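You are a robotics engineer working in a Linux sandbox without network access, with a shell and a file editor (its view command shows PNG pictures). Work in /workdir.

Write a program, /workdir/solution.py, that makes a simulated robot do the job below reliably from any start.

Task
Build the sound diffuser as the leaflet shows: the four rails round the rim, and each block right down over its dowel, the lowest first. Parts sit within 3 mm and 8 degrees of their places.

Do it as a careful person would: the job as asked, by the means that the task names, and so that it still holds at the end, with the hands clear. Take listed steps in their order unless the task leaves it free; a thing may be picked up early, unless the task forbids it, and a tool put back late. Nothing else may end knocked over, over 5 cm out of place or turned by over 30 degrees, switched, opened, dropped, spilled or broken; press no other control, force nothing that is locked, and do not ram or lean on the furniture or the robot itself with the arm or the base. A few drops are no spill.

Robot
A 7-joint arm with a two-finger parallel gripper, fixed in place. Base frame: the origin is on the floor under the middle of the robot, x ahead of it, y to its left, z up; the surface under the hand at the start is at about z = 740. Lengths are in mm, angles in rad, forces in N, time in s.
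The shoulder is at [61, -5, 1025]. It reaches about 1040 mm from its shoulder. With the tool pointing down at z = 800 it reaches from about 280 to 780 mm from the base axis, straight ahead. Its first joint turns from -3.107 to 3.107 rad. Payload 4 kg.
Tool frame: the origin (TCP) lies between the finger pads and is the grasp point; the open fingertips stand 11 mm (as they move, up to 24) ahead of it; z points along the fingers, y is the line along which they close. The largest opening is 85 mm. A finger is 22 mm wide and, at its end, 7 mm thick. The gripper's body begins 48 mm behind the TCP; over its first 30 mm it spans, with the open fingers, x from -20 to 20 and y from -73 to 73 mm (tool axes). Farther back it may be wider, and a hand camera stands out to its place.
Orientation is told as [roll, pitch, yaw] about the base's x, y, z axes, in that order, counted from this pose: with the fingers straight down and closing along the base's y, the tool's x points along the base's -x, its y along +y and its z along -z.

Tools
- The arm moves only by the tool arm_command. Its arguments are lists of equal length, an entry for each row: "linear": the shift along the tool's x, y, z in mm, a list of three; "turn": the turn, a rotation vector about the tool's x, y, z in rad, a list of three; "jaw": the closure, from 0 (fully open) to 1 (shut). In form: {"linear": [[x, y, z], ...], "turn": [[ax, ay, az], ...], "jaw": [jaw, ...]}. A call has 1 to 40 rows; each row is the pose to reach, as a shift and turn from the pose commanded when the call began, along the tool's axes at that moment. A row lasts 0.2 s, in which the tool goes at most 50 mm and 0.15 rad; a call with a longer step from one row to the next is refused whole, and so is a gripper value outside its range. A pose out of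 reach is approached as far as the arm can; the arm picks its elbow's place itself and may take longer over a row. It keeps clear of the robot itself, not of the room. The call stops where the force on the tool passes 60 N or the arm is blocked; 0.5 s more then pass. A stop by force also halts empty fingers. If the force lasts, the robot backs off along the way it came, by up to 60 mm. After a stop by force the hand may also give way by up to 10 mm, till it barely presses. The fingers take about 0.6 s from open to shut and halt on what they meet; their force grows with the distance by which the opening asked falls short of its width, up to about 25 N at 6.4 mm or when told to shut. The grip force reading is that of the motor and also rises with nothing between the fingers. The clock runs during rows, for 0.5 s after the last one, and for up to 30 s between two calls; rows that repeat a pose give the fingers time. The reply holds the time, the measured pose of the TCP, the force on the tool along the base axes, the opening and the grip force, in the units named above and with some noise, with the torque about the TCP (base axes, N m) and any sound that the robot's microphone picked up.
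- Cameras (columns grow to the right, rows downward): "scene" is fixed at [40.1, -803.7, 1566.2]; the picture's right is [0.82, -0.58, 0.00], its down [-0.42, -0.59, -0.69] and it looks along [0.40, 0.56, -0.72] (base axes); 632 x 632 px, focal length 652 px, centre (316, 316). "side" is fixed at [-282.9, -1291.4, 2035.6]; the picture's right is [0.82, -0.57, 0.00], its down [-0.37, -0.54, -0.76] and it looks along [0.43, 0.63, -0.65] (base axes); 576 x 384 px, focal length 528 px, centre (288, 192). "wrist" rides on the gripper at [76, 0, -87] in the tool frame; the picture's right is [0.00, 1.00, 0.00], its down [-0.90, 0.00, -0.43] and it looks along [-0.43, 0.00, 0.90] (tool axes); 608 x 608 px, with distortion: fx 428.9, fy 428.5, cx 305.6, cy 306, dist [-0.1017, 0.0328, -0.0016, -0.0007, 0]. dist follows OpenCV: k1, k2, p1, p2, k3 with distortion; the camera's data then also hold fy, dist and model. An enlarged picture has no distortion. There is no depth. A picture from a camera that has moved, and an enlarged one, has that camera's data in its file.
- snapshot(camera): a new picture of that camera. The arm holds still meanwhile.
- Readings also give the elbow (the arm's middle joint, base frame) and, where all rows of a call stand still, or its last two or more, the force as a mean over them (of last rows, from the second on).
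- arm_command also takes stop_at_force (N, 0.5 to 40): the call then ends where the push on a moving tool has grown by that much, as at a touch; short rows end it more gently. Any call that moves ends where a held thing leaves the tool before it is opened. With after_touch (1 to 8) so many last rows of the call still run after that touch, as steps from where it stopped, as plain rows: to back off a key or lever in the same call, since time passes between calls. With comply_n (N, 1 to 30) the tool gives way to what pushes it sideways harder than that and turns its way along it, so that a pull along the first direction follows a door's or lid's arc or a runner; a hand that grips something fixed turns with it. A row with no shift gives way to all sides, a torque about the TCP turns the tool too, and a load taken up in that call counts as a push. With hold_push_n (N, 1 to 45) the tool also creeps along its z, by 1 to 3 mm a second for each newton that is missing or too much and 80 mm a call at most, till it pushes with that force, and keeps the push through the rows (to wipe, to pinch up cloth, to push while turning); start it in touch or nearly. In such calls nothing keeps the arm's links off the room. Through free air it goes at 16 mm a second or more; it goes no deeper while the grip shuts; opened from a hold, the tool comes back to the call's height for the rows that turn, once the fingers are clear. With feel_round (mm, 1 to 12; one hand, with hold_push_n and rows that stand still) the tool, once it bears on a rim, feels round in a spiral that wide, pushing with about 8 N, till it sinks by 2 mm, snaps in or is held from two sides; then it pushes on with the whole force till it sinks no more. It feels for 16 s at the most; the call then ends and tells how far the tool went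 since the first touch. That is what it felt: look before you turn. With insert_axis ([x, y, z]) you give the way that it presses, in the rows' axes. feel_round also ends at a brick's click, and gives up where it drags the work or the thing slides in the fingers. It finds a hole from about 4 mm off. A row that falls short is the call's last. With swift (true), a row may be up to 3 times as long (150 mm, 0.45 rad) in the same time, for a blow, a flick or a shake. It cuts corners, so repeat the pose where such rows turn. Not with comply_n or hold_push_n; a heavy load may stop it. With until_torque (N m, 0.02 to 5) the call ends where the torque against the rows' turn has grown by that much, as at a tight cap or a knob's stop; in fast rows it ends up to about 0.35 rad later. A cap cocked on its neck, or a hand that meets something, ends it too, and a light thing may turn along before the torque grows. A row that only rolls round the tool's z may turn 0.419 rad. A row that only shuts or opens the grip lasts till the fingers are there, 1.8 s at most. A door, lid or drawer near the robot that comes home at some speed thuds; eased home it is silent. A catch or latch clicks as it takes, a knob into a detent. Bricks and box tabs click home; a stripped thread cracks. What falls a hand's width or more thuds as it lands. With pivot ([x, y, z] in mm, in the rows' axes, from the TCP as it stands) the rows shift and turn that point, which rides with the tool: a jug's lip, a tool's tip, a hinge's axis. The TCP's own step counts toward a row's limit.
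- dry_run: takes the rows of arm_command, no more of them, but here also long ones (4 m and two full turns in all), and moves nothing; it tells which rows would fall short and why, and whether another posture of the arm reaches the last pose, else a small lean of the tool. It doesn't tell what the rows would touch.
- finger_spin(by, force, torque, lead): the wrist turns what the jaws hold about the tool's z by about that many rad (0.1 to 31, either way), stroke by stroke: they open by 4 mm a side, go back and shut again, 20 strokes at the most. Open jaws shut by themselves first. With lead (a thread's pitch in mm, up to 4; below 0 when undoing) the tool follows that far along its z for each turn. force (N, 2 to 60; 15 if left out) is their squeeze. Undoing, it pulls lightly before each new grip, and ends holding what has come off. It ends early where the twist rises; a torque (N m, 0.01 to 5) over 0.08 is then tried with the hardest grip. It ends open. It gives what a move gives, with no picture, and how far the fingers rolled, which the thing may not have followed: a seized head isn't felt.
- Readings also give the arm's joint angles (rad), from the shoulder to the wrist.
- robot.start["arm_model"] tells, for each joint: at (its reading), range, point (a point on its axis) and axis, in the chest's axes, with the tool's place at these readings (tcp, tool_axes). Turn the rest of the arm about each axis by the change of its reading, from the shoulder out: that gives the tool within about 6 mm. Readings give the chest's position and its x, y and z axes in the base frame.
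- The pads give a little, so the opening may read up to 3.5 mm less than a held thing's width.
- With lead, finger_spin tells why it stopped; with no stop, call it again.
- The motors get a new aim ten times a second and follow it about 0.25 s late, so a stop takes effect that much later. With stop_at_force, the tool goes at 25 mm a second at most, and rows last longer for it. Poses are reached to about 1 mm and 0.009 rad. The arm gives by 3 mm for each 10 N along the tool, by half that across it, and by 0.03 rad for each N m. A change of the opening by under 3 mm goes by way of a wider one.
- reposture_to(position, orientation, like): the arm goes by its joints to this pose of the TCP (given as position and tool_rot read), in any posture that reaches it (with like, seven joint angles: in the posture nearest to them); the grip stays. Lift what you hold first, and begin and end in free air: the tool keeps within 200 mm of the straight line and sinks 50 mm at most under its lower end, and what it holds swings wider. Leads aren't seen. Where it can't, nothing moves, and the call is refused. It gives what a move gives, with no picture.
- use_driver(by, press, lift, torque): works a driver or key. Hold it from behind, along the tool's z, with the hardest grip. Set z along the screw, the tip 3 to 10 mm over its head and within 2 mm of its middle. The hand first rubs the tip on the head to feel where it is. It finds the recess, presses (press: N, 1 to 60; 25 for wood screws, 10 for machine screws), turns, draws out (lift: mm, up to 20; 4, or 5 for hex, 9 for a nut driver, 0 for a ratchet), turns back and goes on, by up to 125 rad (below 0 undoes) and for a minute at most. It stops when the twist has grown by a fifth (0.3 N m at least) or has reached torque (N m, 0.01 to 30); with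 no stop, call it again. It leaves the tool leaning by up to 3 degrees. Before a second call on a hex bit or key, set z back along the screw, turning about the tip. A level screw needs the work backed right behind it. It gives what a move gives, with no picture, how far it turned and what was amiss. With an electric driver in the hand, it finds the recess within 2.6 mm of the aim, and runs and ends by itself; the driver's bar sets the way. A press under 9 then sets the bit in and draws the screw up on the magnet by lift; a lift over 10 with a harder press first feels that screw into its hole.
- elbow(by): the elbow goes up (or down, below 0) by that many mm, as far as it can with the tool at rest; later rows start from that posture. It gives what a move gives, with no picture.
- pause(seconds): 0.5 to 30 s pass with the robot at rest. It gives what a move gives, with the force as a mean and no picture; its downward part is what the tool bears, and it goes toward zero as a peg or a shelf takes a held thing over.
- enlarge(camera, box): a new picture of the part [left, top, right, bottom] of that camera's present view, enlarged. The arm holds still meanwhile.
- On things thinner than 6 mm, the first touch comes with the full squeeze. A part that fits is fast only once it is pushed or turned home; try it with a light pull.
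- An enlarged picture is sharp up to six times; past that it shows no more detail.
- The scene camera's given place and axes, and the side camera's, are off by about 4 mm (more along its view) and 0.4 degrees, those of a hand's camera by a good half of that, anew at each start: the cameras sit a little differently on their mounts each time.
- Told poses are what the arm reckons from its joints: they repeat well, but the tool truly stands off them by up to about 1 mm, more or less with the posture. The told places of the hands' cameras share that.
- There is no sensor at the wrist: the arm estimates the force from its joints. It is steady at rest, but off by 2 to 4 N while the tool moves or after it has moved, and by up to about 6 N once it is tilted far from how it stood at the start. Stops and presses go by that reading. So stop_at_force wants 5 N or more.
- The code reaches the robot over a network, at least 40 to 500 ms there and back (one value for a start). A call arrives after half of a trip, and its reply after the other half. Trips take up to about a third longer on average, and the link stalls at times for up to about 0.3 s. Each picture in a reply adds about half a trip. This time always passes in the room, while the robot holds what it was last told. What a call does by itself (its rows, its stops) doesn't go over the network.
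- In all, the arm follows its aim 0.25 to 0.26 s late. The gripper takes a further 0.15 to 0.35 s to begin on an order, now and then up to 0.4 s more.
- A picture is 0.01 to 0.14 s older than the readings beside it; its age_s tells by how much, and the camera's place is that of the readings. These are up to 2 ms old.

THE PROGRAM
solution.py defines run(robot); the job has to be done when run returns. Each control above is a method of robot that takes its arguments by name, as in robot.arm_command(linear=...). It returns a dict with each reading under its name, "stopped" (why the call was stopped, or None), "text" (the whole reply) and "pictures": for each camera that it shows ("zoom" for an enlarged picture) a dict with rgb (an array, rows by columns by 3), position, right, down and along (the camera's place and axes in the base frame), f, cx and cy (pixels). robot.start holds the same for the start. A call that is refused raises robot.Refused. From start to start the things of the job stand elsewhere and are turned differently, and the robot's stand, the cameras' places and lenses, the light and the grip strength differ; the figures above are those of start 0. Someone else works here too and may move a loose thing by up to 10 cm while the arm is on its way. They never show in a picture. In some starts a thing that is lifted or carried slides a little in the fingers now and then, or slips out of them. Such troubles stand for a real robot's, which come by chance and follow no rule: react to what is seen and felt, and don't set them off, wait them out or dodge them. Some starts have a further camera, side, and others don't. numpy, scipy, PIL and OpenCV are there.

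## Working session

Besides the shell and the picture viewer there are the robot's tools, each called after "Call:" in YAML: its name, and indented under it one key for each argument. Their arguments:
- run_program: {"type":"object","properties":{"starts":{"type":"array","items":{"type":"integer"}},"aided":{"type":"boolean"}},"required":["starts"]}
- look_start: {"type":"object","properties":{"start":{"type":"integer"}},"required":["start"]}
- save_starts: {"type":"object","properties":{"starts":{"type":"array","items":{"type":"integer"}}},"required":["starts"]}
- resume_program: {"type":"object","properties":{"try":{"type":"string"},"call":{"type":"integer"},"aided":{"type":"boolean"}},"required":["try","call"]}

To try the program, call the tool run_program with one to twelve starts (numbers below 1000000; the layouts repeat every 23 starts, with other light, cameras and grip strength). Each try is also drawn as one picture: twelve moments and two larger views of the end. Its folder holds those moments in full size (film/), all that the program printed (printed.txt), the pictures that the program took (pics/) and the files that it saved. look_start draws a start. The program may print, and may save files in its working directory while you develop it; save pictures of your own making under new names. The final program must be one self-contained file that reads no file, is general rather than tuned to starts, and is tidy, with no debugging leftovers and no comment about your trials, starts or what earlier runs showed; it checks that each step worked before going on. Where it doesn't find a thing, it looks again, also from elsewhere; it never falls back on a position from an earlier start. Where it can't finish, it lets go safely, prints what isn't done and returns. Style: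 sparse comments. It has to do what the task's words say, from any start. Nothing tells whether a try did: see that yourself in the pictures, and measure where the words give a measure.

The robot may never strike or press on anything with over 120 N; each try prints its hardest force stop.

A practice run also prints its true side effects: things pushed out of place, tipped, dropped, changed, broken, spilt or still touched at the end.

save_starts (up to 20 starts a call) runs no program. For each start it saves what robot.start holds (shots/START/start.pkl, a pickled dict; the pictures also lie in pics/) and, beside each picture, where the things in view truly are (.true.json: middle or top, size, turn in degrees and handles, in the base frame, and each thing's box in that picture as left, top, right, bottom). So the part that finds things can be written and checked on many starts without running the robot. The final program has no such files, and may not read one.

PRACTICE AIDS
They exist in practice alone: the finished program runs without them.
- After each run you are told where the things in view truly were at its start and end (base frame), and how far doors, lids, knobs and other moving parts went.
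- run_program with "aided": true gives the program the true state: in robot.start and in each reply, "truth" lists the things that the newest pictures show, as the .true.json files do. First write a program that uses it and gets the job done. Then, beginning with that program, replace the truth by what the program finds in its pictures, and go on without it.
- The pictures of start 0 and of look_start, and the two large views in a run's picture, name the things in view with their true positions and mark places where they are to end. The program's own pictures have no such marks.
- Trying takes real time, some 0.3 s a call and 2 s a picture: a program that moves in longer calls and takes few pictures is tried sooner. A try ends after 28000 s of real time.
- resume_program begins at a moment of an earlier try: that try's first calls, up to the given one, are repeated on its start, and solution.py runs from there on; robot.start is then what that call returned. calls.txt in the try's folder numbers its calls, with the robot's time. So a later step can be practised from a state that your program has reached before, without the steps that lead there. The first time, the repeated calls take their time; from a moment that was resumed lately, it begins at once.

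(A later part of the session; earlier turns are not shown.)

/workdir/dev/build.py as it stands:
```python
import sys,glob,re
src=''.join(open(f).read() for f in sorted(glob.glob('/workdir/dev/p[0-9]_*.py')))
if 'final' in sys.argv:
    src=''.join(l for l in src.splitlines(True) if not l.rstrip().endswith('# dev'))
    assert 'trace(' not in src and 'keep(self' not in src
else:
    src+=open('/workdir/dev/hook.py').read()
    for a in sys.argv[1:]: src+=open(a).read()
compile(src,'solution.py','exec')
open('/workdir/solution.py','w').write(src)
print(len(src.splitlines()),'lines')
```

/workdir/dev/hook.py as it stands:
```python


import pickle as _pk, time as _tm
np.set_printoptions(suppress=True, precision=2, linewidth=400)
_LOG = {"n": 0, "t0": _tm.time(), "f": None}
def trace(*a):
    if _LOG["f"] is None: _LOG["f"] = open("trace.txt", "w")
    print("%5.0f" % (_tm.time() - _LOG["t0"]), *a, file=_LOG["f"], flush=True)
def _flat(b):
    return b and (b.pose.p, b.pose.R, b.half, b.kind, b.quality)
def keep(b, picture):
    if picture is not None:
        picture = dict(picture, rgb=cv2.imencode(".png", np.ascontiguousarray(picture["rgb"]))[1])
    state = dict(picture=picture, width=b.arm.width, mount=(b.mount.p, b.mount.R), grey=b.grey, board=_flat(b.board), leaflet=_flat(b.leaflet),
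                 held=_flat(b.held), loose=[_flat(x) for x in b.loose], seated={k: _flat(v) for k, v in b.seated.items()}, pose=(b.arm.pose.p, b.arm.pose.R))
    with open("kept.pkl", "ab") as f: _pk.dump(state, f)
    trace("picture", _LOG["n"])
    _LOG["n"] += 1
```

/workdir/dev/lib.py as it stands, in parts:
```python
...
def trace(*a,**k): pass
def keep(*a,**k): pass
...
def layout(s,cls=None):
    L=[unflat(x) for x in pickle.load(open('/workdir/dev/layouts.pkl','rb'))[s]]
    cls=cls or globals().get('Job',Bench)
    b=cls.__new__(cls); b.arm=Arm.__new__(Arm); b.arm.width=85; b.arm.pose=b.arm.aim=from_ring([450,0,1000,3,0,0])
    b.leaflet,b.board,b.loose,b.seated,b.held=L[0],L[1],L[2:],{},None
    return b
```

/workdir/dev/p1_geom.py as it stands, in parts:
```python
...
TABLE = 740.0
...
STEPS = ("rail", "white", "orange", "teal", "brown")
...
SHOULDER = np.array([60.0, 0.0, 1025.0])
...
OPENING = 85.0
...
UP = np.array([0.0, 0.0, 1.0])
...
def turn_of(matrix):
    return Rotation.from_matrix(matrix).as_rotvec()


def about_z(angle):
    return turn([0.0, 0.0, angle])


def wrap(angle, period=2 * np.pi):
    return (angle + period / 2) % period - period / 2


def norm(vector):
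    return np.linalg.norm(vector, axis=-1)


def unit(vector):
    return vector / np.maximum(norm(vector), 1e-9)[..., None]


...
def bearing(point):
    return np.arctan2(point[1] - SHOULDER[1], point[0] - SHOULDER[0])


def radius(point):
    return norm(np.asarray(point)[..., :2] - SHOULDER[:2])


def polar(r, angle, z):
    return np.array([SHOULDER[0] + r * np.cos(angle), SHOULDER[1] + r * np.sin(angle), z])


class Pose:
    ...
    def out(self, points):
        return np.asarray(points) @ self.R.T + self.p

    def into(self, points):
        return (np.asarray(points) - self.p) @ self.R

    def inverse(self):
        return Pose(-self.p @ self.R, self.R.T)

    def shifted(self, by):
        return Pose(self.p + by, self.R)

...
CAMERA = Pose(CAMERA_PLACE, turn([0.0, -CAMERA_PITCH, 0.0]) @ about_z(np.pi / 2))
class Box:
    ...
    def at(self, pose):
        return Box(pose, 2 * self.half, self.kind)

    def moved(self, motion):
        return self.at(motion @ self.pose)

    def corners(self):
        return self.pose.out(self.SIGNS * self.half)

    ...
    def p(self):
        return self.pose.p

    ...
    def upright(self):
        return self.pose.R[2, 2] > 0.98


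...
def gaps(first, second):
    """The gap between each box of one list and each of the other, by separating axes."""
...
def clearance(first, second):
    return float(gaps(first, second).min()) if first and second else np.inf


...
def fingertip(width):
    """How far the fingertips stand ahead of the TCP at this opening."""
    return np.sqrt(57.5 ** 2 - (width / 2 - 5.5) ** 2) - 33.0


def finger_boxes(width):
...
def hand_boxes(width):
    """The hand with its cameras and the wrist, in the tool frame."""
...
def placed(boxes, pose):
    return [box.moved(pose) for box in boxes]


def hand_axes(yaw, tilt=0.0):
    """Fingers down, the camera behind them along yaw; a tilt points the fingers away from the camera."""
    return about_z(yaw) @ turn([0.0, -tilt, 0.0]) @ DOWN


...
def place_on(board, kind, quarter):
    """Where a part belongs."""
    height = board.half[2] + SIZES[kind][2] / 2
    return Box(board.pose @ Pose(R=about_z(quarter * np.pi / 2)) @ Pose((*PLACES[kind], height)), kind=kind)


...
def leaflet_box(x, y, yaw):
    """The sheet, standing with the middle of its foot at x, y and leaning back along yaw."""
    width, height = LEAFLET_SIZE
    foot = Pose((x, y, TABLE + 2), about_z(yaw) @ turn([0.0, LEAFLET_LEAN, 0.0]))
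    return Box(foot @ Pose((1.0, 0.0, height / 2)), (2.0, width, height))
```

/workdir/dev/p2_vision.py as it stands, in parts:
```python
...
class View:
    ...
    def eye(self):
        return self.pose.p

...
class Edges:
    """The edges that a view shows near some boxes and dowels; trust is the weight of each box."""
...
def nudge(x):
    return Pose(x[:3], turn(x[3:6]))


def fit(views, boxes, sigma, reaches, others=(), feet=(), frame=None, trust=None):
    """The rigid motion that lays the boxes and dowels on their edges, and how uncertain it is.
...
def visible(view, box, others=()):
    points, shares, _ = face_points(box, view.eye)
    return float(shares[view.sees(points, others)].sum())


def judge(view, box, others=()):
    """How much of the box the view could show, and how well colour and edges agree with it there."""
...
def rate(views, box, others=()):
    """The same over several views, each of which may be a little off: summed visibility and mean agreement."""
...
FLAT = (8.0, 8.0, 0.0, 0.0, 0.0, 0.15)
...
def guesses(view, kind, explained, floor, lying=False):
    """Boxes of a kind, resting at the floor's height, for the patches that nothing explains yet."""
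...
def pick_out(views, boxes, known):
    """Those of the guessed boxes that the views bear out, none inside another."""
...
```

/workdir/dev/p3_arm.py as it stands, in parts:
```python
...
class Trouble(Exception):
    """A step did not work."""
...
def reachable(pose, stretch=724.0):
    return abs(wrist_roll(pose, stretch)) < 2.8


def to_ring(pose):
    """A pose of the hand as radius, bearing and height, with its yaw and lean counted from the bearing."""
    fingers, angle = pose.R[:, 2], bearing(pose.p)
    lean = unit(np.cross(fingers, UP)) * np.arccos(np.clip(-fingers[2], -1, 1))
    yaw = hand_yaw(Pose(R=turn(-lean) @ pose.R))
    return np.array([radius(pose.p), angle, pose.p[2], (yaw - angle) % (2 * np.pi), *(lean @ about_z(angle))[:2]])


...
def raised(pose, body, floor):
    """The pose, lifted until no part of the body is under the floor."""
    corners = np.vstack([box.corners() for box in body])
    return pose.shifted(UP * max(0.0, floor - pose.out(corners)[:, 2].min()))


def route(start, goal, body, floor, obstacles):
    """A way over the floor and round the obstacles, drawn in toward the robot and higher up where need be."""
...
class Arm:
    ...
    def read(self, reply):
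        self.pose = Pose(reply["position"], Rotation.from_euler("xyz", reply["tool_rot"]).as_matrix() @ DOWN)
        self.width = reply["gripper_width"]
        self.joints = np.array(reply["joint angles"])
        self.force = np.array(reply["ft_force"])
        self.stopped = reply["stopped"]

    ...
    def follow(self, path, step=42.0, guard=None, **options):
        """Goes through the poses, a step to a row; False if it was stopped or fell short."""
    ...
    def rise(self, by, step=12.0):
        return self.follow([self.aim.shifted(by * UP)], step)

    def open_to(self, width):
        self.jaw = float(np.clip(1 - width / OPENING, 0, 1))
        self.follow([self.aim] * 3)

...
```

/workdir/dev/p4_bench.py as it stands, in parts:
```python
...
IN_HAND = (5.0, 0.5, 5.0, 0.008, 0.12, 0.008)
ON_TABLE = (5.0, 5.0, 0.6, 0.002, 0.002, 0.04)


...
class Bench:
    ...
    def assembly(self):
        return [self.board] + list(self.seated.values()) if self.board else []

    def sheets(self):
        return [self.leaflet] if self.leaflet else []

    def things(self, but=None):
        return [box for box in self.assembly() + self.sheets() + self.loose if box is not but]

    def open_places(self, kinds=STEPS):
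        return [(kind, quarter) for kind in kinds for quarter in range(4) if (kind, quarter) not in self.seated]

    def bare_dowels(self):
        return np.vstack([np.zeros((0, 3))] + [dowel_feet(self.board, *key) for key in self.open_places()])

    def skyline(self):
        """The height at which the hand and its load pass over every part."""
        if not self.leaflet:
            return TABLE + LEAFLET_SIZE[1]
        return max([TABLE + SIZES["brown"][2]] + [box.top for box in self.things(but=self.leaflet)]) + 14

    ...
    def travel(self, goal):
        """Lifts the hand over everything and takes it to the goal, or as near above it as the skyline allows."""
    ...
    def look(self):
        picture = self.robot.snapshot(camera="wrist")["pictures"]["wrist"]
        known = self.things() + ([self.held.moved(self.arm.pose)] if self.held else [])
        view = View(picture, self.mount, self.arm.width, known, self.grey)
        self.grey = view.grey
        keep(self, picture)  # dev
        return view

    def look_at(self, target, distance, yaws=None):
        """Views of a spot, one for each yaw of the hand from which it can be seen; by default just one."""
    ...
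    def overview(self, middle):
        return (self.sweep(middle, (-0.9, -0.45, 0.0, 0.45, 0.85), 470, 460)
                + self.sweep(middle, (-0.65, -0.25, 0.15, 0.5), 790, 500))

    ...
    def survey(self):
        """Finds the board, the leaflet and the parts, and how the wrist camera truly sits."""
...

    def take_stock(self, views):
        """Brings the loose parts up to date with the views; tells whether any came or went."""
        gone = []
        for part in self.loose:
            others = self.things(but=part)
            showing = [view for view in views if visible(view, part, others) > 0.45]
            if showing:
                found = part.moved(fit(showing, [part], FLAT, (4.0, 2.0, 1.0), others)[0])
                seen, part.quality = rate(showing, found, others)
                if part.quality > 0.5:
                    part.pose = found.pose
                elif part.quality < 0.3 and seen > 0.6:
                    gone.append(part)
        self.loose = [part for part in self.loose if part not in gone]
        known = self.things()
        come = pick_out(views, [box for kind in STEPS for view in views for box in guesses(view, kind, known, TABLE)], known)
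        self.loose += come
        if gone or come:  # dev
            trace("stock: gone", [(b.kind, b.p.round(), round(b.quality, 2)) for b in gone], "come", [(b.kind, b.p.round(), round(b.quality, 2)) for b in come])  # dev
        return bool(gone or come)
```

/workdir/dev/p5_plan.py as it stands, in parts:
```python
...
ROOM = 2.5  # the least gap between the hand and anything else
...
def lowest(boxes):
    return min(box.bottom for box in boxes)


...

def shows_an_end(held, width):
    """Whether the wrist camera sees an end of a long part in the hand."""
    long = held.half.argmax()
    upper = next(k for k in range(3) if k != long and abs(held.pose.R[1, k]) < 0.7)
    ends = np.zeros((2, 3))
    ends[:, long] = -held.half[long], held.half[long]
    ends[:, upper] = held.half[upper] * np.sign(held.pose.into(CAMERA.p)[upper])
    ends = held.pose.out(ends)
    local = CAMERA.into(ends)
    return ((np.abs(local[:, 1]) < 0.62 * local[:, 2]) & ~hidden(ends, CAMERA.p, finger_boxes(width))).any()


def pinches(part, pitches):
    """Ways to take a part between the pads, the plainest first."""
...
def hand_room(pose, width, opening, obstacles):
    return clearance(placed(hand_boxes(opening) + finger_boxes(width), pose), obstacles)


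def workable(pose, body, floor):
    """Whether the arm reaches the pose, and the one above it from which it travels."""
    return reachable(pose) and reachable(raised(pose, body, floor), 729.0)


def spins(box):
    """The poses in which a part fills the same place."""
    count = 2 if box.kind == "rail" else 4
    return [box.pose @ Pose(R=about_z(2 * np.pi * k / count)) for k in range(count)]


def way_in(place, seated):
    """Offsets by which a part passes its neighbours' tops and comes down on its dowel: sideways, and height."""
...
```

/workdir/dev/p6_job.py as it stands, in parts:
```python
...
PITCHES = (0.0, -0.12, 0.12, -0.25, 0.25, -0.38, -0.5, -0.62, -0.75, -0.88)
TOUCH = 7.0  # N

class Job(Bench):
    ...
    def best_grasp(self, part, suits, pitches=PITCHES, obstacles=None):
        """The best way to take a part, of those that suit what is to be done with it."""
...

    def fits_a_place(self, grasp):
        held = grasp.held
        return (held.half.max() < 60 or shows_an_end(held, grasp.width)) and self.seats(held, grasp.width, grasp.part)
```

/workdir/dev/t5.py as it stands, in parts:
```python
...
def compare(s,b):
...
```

```bash
cd /workdir/dev; python3 - <<'E'
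s=open('p4_bench.py').read()
s=s[:s.index("    def take_stock(self, views):")]
s+='''    def compare(self, views):
        """Refines the loose parts by the views; returns those that have gone and those that have come."""
        gone = []
        for part in self.loose:
            others = self.things(but=part)
            showing = [view for view in views if visible(view, part, others) > 0.45]
            if showing:
                found = part.moved(fit(showing, [part], FLAT, (4.0, 2.0, 1.0), others)[0])
                seen, part.quality = rate(showing, found, others)
                if part.quality > 0.5:
                    part.pose = found.pose
                elif part.quality < 0.3 and seen > 0.6:
                    gone.append(part)
        known = [box for box in self.things() if box not in gone]
        new = [box for kind in STEPS for view in views for box in guesses(view, kind, known, TABLE)]
        come = pick_out(views, new, known)
        if gone or come:  # dev
            trace("stock: gone", [(b.kind, b.p.round(), round(b.quality, 2)) for b in gone], "come", [(b.kind, b.p.round(), round(b.quality, 2)) for b in come])  # dev
        return gone, come

    def take_stock(self, views):
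        gone, come = self.compare(views)
        self.loose = [part for part in self.loose if part not in gone] + come
        return bool(gone or come)

    def missing(self):
        parts = self.loose + list(self.seated.values()) + ([self.held] if self.held else [])
        return [kind for kind in STEPS if sum(part.kind == kind for part in parts) < 4]

    def search(self, spot):
        """Looks round a spot, and over the whole table if a part stays missing; tells whether anything changed."""
        spot = np.array([spot[0], spot[1], TABLE])
        views = self.look_at(spot, 380, sorted((0.7, 2.2, 4.1, 5.6), reverse=bool(to_ring(self.arm.pose)[3] > np.pi)))
        changed = self.take_stock(views)
        if self.missing():
            changed |= self.take_stock(views + self.overview(bearing(self.board.p)))
        return changed

    def sight_held(self, view):
        """Measures how the part sits in the fingers."""
        best = None
        for x, z, pitch in [(0, 0, 0)] + list(itertools.product((0, -7, 7), (0, 7, -7), (0, 0.2, -0.2)))[1:]:
            box = self.held.moved(view.tool @ nudge([x, 0, z, 0, pitch, 0]))
            box = box.moved(fit([view], [box], IN_HAND, (4.0, 2.5, 1.2, 0.8), frame=view.tool)[0])
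            box.quality = judge(view, box)[1]
            best = box if best is None or box.quality > best.quality else best
            if best.quality > 0.7:
                break
        held = best.moved(view.tool.inverse())
        trace("held", held.kind, round(best.quality, 2), "shift", held.p - self.held.p, turn_of(held.pose.R @ self.held.pose.R.T) * 1000)  # dev
        if best.quality < 0.35:
            raise Trouble("the part in the hand can't be made out")
        self.held = held
        return best

    def sight_board(self, view, near):
        """Measures the board with all that is seated on it, and then the seated parts by a place."""
        screens = self.loose + ([self.held.moved(view.tool)] if self.held else [])
        trust = [1.0] + [0.3] * len(self.seated)
        motion, spread = fit([view], self.assembly(), ON_TABLE, (4.0, 2.5, 1.2, 1.0), screens, self.bare_dowels(),
                             Pose(near.p), trust)
        agreeing = Edges(view, placed(self.assembly(), motion), motion.out(self.bare_dowels()), screens, 1.5).agreeing()
        trace("board", round(agreeing.mean(), 2), len(agreeing), "shift", motion.out(near.p) - near.p, turn_of(motion.R) * 1000, "spread", spread[:3])  # dev
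        if agreeing.sum() < 12 or agreeing.mean() < 0.45:
            raise Trouble("the board is not where it was")
        for box in self.assembly():
            box.pose = motion @ box.pose
'''
open('p4_bench.py','w').write(s)

s=open('p5_plan.py').read()
s=s.replace('''def shows_an_end(held, width):
    """Whether the wrist camera sees an end of a long part in the hand."""
    long = held.half.argmax()
    upper = next(k for k in range(3) if k != long and abs(held.pose.R[1, k]) < 0.7)
    ends = np.zeros((2, 3))
    ends[:, long] = -held.half[long], held.half[long]
    ends[:, upper] = held.half[upper] * np.sign(held.pose.into(CAMERA.p)[upper])
    ends = held.pose.out(ends)
    local = CAMERA.into(ends)
''','''def in_sight(held, width):
    """Whether the wrist camera sees enough of a part in the hand: a rail's end, or a block's side."""
    if held.kind != "rail":
        return np.abs(held.pose.into(CAMERA.p)[:2]).max() > held.half[0] + 14
    ends = held.pose.out(held.half * [(1, 0, 1), (-1, 0, 1)])
    local = CAMERA.into(ends)
''')
s+='''

def steps_to_upright(part):
    """How many quarter turns between the pads it takes to bring the hole down."""
    up = part.pose.R[2]
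    if abs(up[2]) > 0.7:
        return 0 if up[2] > 0 else 2
    return 2 if part.kind == "rail" and abs(up[1]) > 0.7 else 1


def resting(held):
    """The attitudes in which a part can be set down from the hand, with the pads upright."""
    across = np.abs(held.pose.R[1]).argmax()
    for upward, sign in itertools.product(range(3), (-1, 1)):
        if upward != across:
            up, side = sign * np.eye(3)[upward], np.eye(3)[across] * np.sign(held.pose.R[1, across])
            if (held.pose.R @ up)[2] < -0.3:
                yield np.array([np.cross(side, up), side, up])


def pulls(rail):
    """Ways to draw a rail nearer with two fingertips behind it, along a line or an arc: the rail's poses."""
    inward = rail.pose.R[:, 1] * np.sign(rail.pose.R[:, 1] @ (SHOULDER - rail.p))
    along = np.cross(inward, UP)
    for length in range(30, 220, 15):
        for arc in (1e5, 400, -400, 200, -200, 120, -120):
            centre = Pose(rail.p + arc * along)
            yield [centre @ Pose(R=about_z(-s / arc)) @ centre.inverse() for s in np.linspace(0, length, 7)]


def hooks(rail):
    """Poses of the open hand, tilted outward, with its fingertips just behind a rail."""
    outward = rail.pose.R[:, 1] * np.sign(rail.pose.R[:, 1] @ (rail.p - SHOULDER))
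    for tilt, aside in itertools.product(np.arange(0.1, 0.8, 0.08), (0, 25, -25)):
        axes = hand_axes(np.arctan2(outward[1], outward[0]), -tilt)
        corner = rail.p + aside * axes[:, 1] + UP * (TABLE + 6 - rail.p[2])
        pose = Pose(corner - axes @ (-11, 0, fingertip(OPENING)), axes)
        for behind in range(12, 50, 1):
            if clearance(placed(hand_boxes(OPENING), pose.shifted(behind * outward)), [rail]) > 3:
                yield pose.shifted(behind * outward)
                break
'''
open('p5_plan.py','w').write(s)

s=open('p6_job.py').read()
s=s[:s.index("    def fits_a_place")]
s+='''    def fits_a_place(self, grasp):
        return grasp.part.upright and in_sight(grasp.held, grasp.width) and self.seats(grasp.held, grasp.width, grasp.part)

    def free_spot(self, held, width, steps, but=None):
        """A roomy spot within easy reach for a part held like this, so many quarter turns from upright at most."""
        obstacles = self.obstacles(but)
        body = hand_boxes(width) + [held]
        for attitude in sorted(resting(held), key=lambda R: steps_to_upright(held.at(Pose(R=R)))):
            if steps_to_upright(held.at(Pose(R=attitude))) > steps:
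                break
            height = np.abs(attitude[2]) @ held.half
            spots = [held.at(Pose(polar(r, angle, TABLE + height), about_z(angle + yaw) @ attitude))
                     for r in range(380, 700, 35) for angle in bearing(self.board.p) + np.arange(-1.2, 1.21, 0.08)
                     for yaw in np.arange(8) * np.pi / 4]
            spots = [spot for spot in spots if self.on_table(spot)]
            if not spots:
                continue
            room = gaps(spots, obstacles).min(1)
            merit = np.minimum(room, 70) - np.array([abs(radius(spot.p) - 520) / 10 for spot in spots])
            if but:
                merit -= 100 * (gaps(spots, [but])[:, 0] < 15) * (steps == steps_to_upright(but))
            for k in np.argsort(-merit)[:150]:
                pose = spots[k].pose @ held.pose.inverse()
                if room[k] > 22 and workable(pose, body, self.skyline()) and lowest(placed(body[:-1], pose)) > TABLE + 4 \\
                        and hand_room(pose, width, width + 12, obstacles) > 2 * ROOM:
                    return spots[k]
        return None

    def on_table(self, box):
        """Whether a box lies within the outline of where things have stood."""
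        return all(cv2.pointPolygonTest(self.outline, (float(x), float(y)), True) > -15
                   for x, y, _ in box.corners()[[0, 3, 5, 6]])

    def plan_pull(self, rail):
        """The hand's way that draws a rail out of reach near enough to be taken."""
        obstacles = self.obstacles(but=rail)
        hand = hand_boxes(OPENING)
        starts = [pose for pose in hooks(rail) if workable(pose, hand, self.skyline())]
        for motions in pulls(rail):
            swept = [rail.moved(motion) for motion in motions]
            if clearance(swept, obstacles) < min(10.0, clearance([rail], obstacles) - 1):
                continue
            short = rail.moved(motions[-2])
            if not any(workable(grasp.pose, hand + [grasp.held], self.skyline()) for grasp in pinches(short, PITCHES[:8])):
                continue
            for start in starts:
                way = [motion @ start for motion in motions]
                if all(reachable(pose) and clearance(placed(hand, pose), obstacles) > 2 * ROOM for pose in way):
                    if self.best_grasp(short, lambda grasp: True, obstacles=obstacles):
                        return way, swept[-1]
                    break
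        return None

    def next_move(self, kind):
        """The next thing to do toward seating a part of this kind."""
        parts = sorted((part for part in self.loose if part.kind == kind), key=lambda part: radius(part.p))
        grasps = [grasp for grasp in (self.best_grasp(part, self.fits_a_place) for part in parts) if grasp]
        if grasps:
            return lambda: self.take(min(grasps, key=lambda grasp: grasp.cost)) and self.seat()
        for part in parts:
            move = self.plan_shift(part)
            if move:
                return move
        for part in parts:
            pull = kind == "rail" and part.upright and radius(part.p) > 650 and self.plan_pull(part)
            if pull:
                return lambda: self.pull(part, *pull)
        for part in parts:
            near = [box for box in self.loose if box is not part and clearance([part], [box]) < 110]
            for box in sorted(near, key=lambda box: clearance([part], [box]) - box.top / 2):
                move = self.plan_shift(box)
                if move:
                    return move
        raise Trouble(f"no {kind} part can be taken")

    def plan_shift(self, part):
        """Setting a part down elsewhere, nearer to upright if it isn't."""
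        steps = steps_to_upright(part)
        for aim in range(max(0, steps - 1), steps + 1):
            spots = {}

            def suits(grasp):
                key = tuple(np.round(grasp.held.pose.R, 1).ravel())
                if key not in spots:
                    spots[key] = self.free_spot(grasp.held, grasp.width, aim, part)
                return spots[key]

            grasp = self.best_grasp(part, suits, PITCHES if aim == steps else STEEP)
            if grasp:
                return lambda: self.take(grasp) and self.set_down(aim, part)
        return None

    def undisturbed(self, part):
        """Looks whether the part and its surroundings are as thought; if not, finds out how they are."""
        view = self.look()
        gone, come = self.compare([view])
        if part.quality > 0.5 and (self.checked or not (gone or come)):
            return True
        self.checked = not self.search(part.p)
        return False

    def take(self, grasp):
        arm, part = self.arm, grasp.part
        trace("take", part.kind, part.p, "ring", to_ring(grasp.pose), "held", grasp.held.p, "open", grasp.opening, round(grasp.cost, 1))  # dev
        arm.jaw = 0.0
        self.travel(grasp.pose)
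        if not self.undisturbed(part):
            return False
        arm.open_to(grasp.opening)
        above = raised(grasp.pose, finger_boxes(grasp.opening), part.top + 12)
        for last in (False, True):
            if hand_room(grasp.pose, grasp.width, grasp.opening, self.obstacles(but=part)) < ROOM - 1.5:
                return False
            goal = grasp.pose if last else above
            if not arm.follow([Pose((*goal.p[:2], arm.aim.p[2]), goal.R), goal], 4.0 if last else 8.0, TOUCH):
                raise Trouble("the hand met something on its way down")
            if not last and not self.undisturbed(part):
                return False
        self.loose.remove(part)
        self.checked = False
        arm.open_to(0.0)
        if abs(arm.width - grasp.width + 1) > 3.5:
            raise Trouble("the fingers did not close on the part")
        self.held = grasp.held
        if not arm.rise(25.0, 6.0):
            raise Trouble("the part did not come up")
        return True

    def let_go(self):
        """Opens the fingers a little and lifts them off the part."""
        arm, part = self.arm, self.held.moved(self.arm.pose)
        arm.open_to(arm.width + 7)
        self.held = None
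        arm.follow([raised(arm.aim, finger_boxes(arm.width), part.top + 15)], 6.0)
        return part

    def seat(self):
        arm, kind = self.arm, self.held.kind
        width = 2 * np.abs(self.held.pose.R[1]) @ self.held.half
        seats = self.seats(self.held, width)
        if not seats:
            return self.set_down(0)
        _, quarter, goal = min(seats, key=lambda seat: seat[0])
        trace("seat", kind, quarter, to_ring(goal))  # dev

        def measure():
            view = self.look()
            self.sight_held(view)
            self.sight_board(view, place_on(self.board, kind, quarter))
            place = place_on(self.board, kind, quarter)
            poses = [pose @ self.held.pose.inverse() for pose in spins(place)]
            return min(poses, key=lambda pose: norm(turn_of(pose.R @ goal.R.T))), way_in(place, list(self.seated.values()))

        self.travel(goal)
        goal, way = measure()
        for attempt in range(5):
            entry = goal.shifted(way[0] + 5 * UP)
            if not arm.follow([Pose((*entry.p[:2], max(arm.aim.p[2], entry.p[2])), entry.R), entry], 8.0, TOUCH):
                raise Trouble("the part met something on its way down")
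            goal, way = measure()
            trace("way", [w.round(1).tolist() for w in way])  # dev
            arm.follow([goal.shifted(way[0] + 4 * UP)] + [goal.shifted(offset) for offset in way], 1.6, TOUCH + 1)
            part = self.sight_held(self.look())
            off = place_on(self.board, kind, quarter).pose.into(part.p)
            trace("reached", kind, "attempt", attempt, off, "by tool", arm.pose.p - goal.p)  # dev
            if off[2] < 2.5 and norm(off[:2]) < 3:
                break
            arm.rise(max(way[0][2] + 5 - off[2], 3), 6.0)
        else:
            raise Trouble(f"the {kind} part does not go down")
        part = self.let_go()
        view = self.look()
        others = self.things()
        part = part.moved(fit([view], [part], SEATED, (2.0, 1.0, 0.8), others)[0])
        self.seated[kind, quarter] = part
        self.sight_board(view, part)
        place = place_on(self.board, kind, quarter)
        trace("seated", kind, place.pose.into(part.p), wrap(part.pose.yaw - place.pose.yaw, np.pi / 2) * 1000, judge(view, part, others))  # dev
        return True

    def set_down(self, steps, origin=None):
        arm = self.arm
        width = 2 * np.abs(self.held.pose.R[1]) @ self.held.half
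        for attempt in range(3):
            spot = self.free_spot(self.held, width, steps, origin) or self.free_spot(self.held, width, 2)
            if not spot:
                raise Trouble("there is no room on the table")
            trace("set down", spot.p, to_ring(spot.pose @ self.held.pose.inverse()))  # dev
            self.travel(spot.pose @ self.held.pose.inverse())
            view = self.look()
            self.sight_held(view)
            if not self.take_stock([view]) or clearance([spot], self.things()) > 22:
                break
        goal = spot.pose @ self.held.pose.inverse()
        arm.follow([Pose((*goal.p[:2], arm.aim.p[2]), goal.R), goal.shifted(8 * UP)], 8.0, TOUCH)
        arm.follow([goal.shifted(-3 * UP)], 1.6, TOUCH)
        if arm.pose.p[2] > goal.p[2] + 4:
            raise Trouble("the part met something on its way down")
        self.let_go()
        self.loose.append(spot)
        return True

    def pull(self, rail, way, result):
        arm, told = self.arm, rail.pose
        trace("pull", rail.p, result.p, to_ring(way[0]), to_ring(way[-1]))  # dev
        arm.jaw = 0.0
        self.travel(way[0])
        if not self.undisturbed(rail):
            return False
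        motion = rail.pose @ told.inverse()
        way = [motion @ pose for pose in way]
        if not arm.follow([Pose((*way[0].p[:2], arm.aim.p[2]), way[0].R), way[0]], 5.0, TOUCH):
            raise Trouble("the hand met something on its way down")
        drawn = arm.follow(way[1:], 4.0, 2 * TOUCH)
        rail.pose = arm.pose @ way[0].inverse() @ rail.pose.shifted(-4 * unit(way[1].p - way[0].p))
        arm.follow([arm.aim.shifted(-6 * unit(way[-1].p - way[-2].p))], 3.0)
        self.checked = False
        self.search(rail.p)
        return drawn

    def build(self):
        self.survey()
        self.checked = False
        self.outline = cv2.convexHull(np.float32(np.vstack([box.corners() for box in self.things(but=self.leaflet)])[:, :2]))
        for kind in STEPS:
            for _ in range(20):
                if not self.open_places([kind]):
                    break
                self.next_move(kind)()


def run(robot):
    job = Job(robot)
    try:
        job.build()
    except Trouble as trouble:
        print("Trouble:", trouble)
        trace("Trouble", trouble)  # dev
        job.look()  # dev
    keep(job, None)  # dev
    print(len(job.seated), "seated")
'''
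s=s.replace("TOUCH = 7.0","STEEP = (0.5, -0.5, 0.65, -0.65, 0.8, -0.8, 0.92, -0.92, 1.05, -1.05)\nTOUCH = 7.0")
open('p6_job.py','w').write(s)
s=open('p4_bench.py').read()
s=s.replace("ON_TABLE = (5.0, 5.0, 0.6, 0.002, 0.002, 0.04)","ON_TABLE = (5.0, 5.0, 0.6, 0.002, 0.002, 0.04)\nSEATED = (1.0, 1.0, 1.0, 0.01, 0.01, 0.04)")
s=s.replace('''        known = [box for box in self.things() if box not in gone]
''','''        known = [box for box in self.things() if box not in gone] + self.in_hand(views[-1])
''')
s=s.replace('''            others = self.things(but=part)
            showing = [view''','''            others = self.things(but=part) + self.in_hand(views[-1])
            showing = [view''')
s=s.replace("screens = self.loose + ([self.held.moved(view.tool)] if self.held else [])","screens = self.loose + self.in_hand(view)")
s=s.replace('''    def open_places(''','''    def in_hand(self, view):
        return [self.held.moved(view.tool)] if self.held else []

    def open_places(''')
open('p4_bench.py','w').write(s)
E
cat > t7.py <<'E'
exec(open('/workdir/dev/lib.py').read())
class Sim(Job):
    def take(self,g):
        self.g=g; self.loose.remove(g.part); self.held=g.held
        tilt=np.degrees(np.arccos(min(1,-g.pose.R[2,2])))
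        if tilt>20 or g.cost>4.5: self.notes.append(f'{g.part.kind[0]}{tilt:.0f}/{g.held.p[0]:.0f}/c{g.cost:.1f}')
        self.check(g.pose,hand_boxes(85)); self.arm.aim=raised(g.pose,hand_boxes(g.width)+[g.held],self.skyline())
        return True
    def check(self,goal,body):
        try: route(raised(self.arm.aim,body,self.skyline()),raised(goal,body,self.skyline()),body,self.skyline(),self.sheets())
        except Trouble: self.notes.append('NOROUTE%s%s'%(to_ring(self.arm.aim),to_ring(goal)))
        self.arm.aim=goal
    def seat(self):
        c,q,pose=min(self.seats(self.held,self.g.width),key=lambda x:x[0]); self.check(pose,hand_boxes(self.g.width)+[self.held])
        self.seated[self.held.kind,q]=place_on(self.board,self.held.kind,q); self.held=None
    def set_down(self,steps,origin=None):
        spot=self.free_spot(self.held,self.g.width,steps,origin); self.check(spot.pose@self.held.pose.inverse(),hand_boxes(self.g.width)+[self.held])
        self.notes.append(f'[move {spot.kind} {radius(origin.p):.0f}>{radius(spot.p):.0f} room {clearance([spot],self.things()):.0f} s{steps_to_upright(spot)}]'); self.loose.append(spot); self.held=None
    def pull(self,rail,way,result):
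        self.check(way[0],hand_boxes(85)); self.arm.aim=way[-1]
        self.notes.append(f'[PULL {radius(rail.p):.0f}>{radius(result.p):.0f} d{norm(rail.p-result.p):.0f} a{np.degrees(wrap(rail.pose.yaw-result.pose.yaw)):.0f} tilt{np.degrees(np.arccos(-way[0].R[2,2])):.0f}]'); rail.pose=result.pose
def prep(s):
    b=layout(s,Sim); b.notes=[]
    if s==15: b.leaflet=leaflet_box(650,-650,-.78)
    b.outline=cv2.convexHull(np.float32(np.vstack([box.corners() for box in b.things(but=b.leaflet)])[:, :2]))
    return b
def play(b):
    try:
      for kind in STEPS:
        for _ in range(12):
            if not any(p.kind==kind for p in b.loose): break
            b.next_move(kind)()
        else: b.notes.append('LOOP')
    except Trouble as e: b.notes.append('TROUBLE '+str(e))
if __name__=='__main__':
  for s in [int(a) for a in sys.argv[1:]]:
    b=prep(s); t=time.time(); play(b)
    print(s,round(time.time()-t),*b.notes,flush=True)
E
export OMP_NUM_THREADS=1; (python3 t7.py 0 1 2 3 4 5 6 7 8 9 10 11 > /tmp/a.txt 2>&1 &  python3 t7.py 12 13 14 15 16 17 18 19 20 21 22 > /tmp/b.txt 2>&1; wait); cat /tmp/a.txt /tmp/b.txt
```

```text
0 9 r36/-5/c5.0 [move rail 779>625 room 83 s0] b29/-17/c2.5 [move brown 800>520 room 123 s0]
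1 8 r36/-5/c5.0 [move rail 884>555 room 76 s0] o0/0/c5.0 b29/-17/c2.5 [move brown 845>520 room 104 s0]
2 9
3 6 r36/60/c7.9 [move rail 882>625 room 88 s0]
4 6 r29/-4/c4.4
5 5 r29/-4/c4.4 b22/-13/c1.9
6 4 r36/-5/c5.0 [move teal 724>520 room 83 s0] TROUBLE no rail part can be taken
7 6 r36/-5/c5.0 r29/-26/c5.8 [move rail 828>555 room 84 s0] b22/-13/c1.9
8 6 b29/-17/c2.5 [move brown 799>520 room 222 s0]
9 5
10 7 b36/-21/c3.1 [move brown 842>520 room 143 s0]
11 6 r29/-4/c4.4 r7/-79/c6.9
12 12 t22/-9/c2.3 [move teal 760>520 room 70 s0] b29/-17/c2.5 [move brown 802>625 room 71 s0] [move teal 715>695 room 71 s0] [move white 665>415 room 59 s0] TROUBLE no rail part can be taken
13 5 b29/-17/c2.5 [move brown 780>555 room 106 s0] [move teal 743>590 room 68 s0] TROUBLE no rail part can be taken
14 5 r29/-4/c4.4 [move rail 820>625 room 107 s0] b22/-13/c1.9
15 8 o0/0/c5.1
16 2 TROUBLE no rail part can be taken
17 6 r29/44/c6.4 r36/40/c7.0 [move rail 842>590 room 80 s0] b22/-13/c1.9
18 2 r29/-4/c4.4 TROUBLE no rail part can be taken
19 3 r36/60/c7.9 t22/-9/c1.9 [move teal 773>520 room 228 s0] TROUBLE no rail part can be taken
20 5 b22/-13/c1.9
21 7 r14/-52/c4.8
22 6
```

```bash
cd /workdir/dev; sed -i 's/hand_axes(np.arctan2(outward\[1\], outward\[0\]), -tilt)/hand_axes(np.arctan2(-outward[1], -outward[0]), -tilt)/' p5_plan.py; export OMP_NUM_THREADS=1; (python3 t7.py 6 12 13 > /tmp/a.txt 2>&1 &  python3 t7.py 16 18 19 > /tmp/b.txt 2>&1; wait); cat /tmp/a.txt /tmp/b.txt; python3 build.py
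```

```text
6 7 r36/-5/c5.0 [PULL 772>743 d30 a-9 tilt19] r29/-4/c4.4 [move rail 743>520 room 65 s0] o22/-6/c2.4
12 6 t22/-9/c2.3 [move teal 760>520 room 70 s0] b29/-17/c2.5 [move brown 802>625 room 71 s0] [PULL 850>827 d30 a4 tilt42] r36/-5/c5.0 TROUBLE no rail part can be taken
13 10 b29/-17/c2.5 [move brown 780>555 room 106 s0] [move teal 743>590 room 68 s0] [PULL 864>840 d30 a4 tilt38] [PULL 840>817 d30 a0 tilt33] r36/-5/c5.0 [move rail 817>695 room 25 s0]
16 7 [PULL 780>752 d30 a4 tilt19] r29/-4/c4.4 [move rail 752>660 room 72 s0] b22/-13/c1.9
18 8 r29/-4/c4.4 [PULL 781>753 d30 a-14 tilt19] r22/-3/c3.8 [move rail 753>555 room 94 s0] [move teal 646>520 room 103 s0] b22/-13/c1.9
19 3 r36/60/c7.9 t22/-9/c1.9 [move teal 773>520 room 228 s0] TROUBLE no rail part can be taken
1612 lines
```

Call:
run_program:
  starts: [9,16]
  aided: true

```text
start 9: the program ran to its end; ended at 305 s after 166 calls; force stops 0; side effects: df white1 is still touched; picture: runs/009_start9/film.png
truly, at the start (base frame, mm): dowel board middle [490.0, 84.0, 755.0], turned -2.0 degrees; frame rail middle [696.0, -376.0, 751.0], turned -1.0 degrees; frame rail middle [481.0, -351.0, 751.0], turned 11.0 degrees; frame rail middle [508.0, 463.0, 751.0], turned 8.0 degrees; frame rail middle [535.0, 582.0, 751.0], turned -146.0 degrees; white block middle [548.0, -66.0, 752.0], turned -85.0 degrees; white block middle [364.0, -126.0, 752.0], turned -84.0 degrees; white block middle [452.0, 246.0, 752.0], turned -83.0 degrees; white block middle [578.0, -276.0, 752.0], turned -125.0 degrees; orange block middle [401.0, 323.0, 765.0], turned -68.0 degrees; orange block middle [678.0, -103.0, 765.0], turned -103.0 degrees; orange block middle [557.0, 305.0, 765.0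], turned -96.0 degrees; orange block middle [350.0, 251.0, 765.0], turned -54.0 degrees; teal block middle [421.0, -157.0, 777.0], turned -94.0 degrees; teal block middle [551.0, 242.0, 777.0], turned 148.0 degrees; teal block middle [593.0, -176.0, 777.0], turned -85.0 degrees
truly, at the end (base frame, mm): dowel board middle [490.0, 84.0, 755.0], turned -2.0 degrees; frame rail middle [392.0, 77.0, 771.0], turned -91.0 degrees; frame rail middle [589.0, 91.0, 771.0], turned 88.0 degrees; frame rail middle [498.0, -14.0, 771.0], turned 178.0 degrees; frame rail middle [484.0, 182.0, 771.0], turned 178.0 degrees; white block middle [548.0, -66.0, 752.0], turned -85.0 degrees; white block middle [532.0, 82.0, 789.0], turned -92.0 degrees; white block middle [452.0, 246.0, 752.0], turned -83.0 degrees; white block middle [578.0, -276.0, 752.0], turned -125.0 degrees; orange block middle [401.0, 323.0, 765.0], turned -68.0 degrees; orange block middle [678.0, -103.0, 765.0], turned -103.0 degrees; orange block middle [557.0, 305.0, 765.0], turned -96.0 degrees; orange block middle [350.0, 251.0, 765.0], turned -54.0 degrees; teal block middle [421.0, -157.0, 777.0], turned -94.0 degrees; teal block middle [551.0, 242.0, 777.0], turned 148.0 degrees; teal block middle [593.0, -176.0, 777.0], turned -85.0 degrees
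Trouble: the white part does not go down
4 seated

start 16: the program ran to its end; ended at 289 s after 138 calls; force stops 0; side effects: none; picture: runs/009_start16/film.png
truly, at the start (base frame, mm): dowel board middle [651.0, -77.0, 755.0], turned -105.0 degrees; frame rail middle [552.0, -605.0, 751.0], turned -158.0 degrees; frame rail middle [439.0, -475.0, 751.0], turned 159.0 degrees; frame rail middle [609.0, 304.0, 751.0], turned -3.0 degrees; frame rail middle [607.0, 377.0, 751.0], turned 0.0 degrees; white block middle [429.0, -170.0, 752.0], turned -75.0 degrees; white block middle [404.0, -256.0, 752.0], turned -81.0 degrees; white block middle [398.0, -29.0, 752.0], turned -138.0 degrees; white block middle [483.0, -363.0, 752.0], turned -110.0 degrees; orange block middle [597.0, 220.0, 765.0], turned -94.0 degrees; orange block middle [637.0, -258.0, 765.0], turned -86.0 degrees; orange block middle [614.0, 134.0, 765.0], turned -97.0 degrees; orange block middle [517.0, 253.0, 765.0], turned 15.0 degrees; teal block middle [579.0, -319.0, 777.0], turned -75.0 degrees; teal block middle [543.0, 105.0, 777.0], turned -93.0 degrees; teal block middle [640.0, -413.0, 777.0], turned 163.0 degrees
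truly, at the end (base frame, mm): dowel board middle [651.0, -77.0, 755.0], turned -105.0 degrees; frame rail middle [495.0, -496.0, 751.0], turned 176.0 degrees; frame rail middle [748.0, -92.0, 771.0], turned -104.0 degrees; frame rail middle [636.0, -175.0, 771.0], turned -15.0 degrees; frame rail middle [554.0, -62.0, 771.0], turned -105.0 degrees; white block middle [429.0, -170.0, 752.0], turned -75.0 degrees; white block middle [404.0, -256.0, 752.0], turned -81.0 degrees; white block middle [398.0, -29.0, 752.0], turned -138.0 degrees; white block middle [483.0, -363.0, 752.0], turned -110.0 degrees; orange block middle [597.0, 220.0, 765.0], turned -94.0 degrees; orange block middle [637.0, -258.0, 765.0], turned -86.0 degrees; orange block middle [614.0, 134.0, 765.0], turned -97.0 degrees; orange block middle [517.0, 253.0, 765.0], turned 15.0 degrees; teal block middle [579.0, -319.0, 777.0], turned -75.0 degrees; teal block middle [543.0, 105.0, 777.0], turned -93.0 degrees; teal block middle [640.0, -413.0, 777.0], turned 163.0 degrees
Trouble: the hand was held up as it rose
3 seated
```

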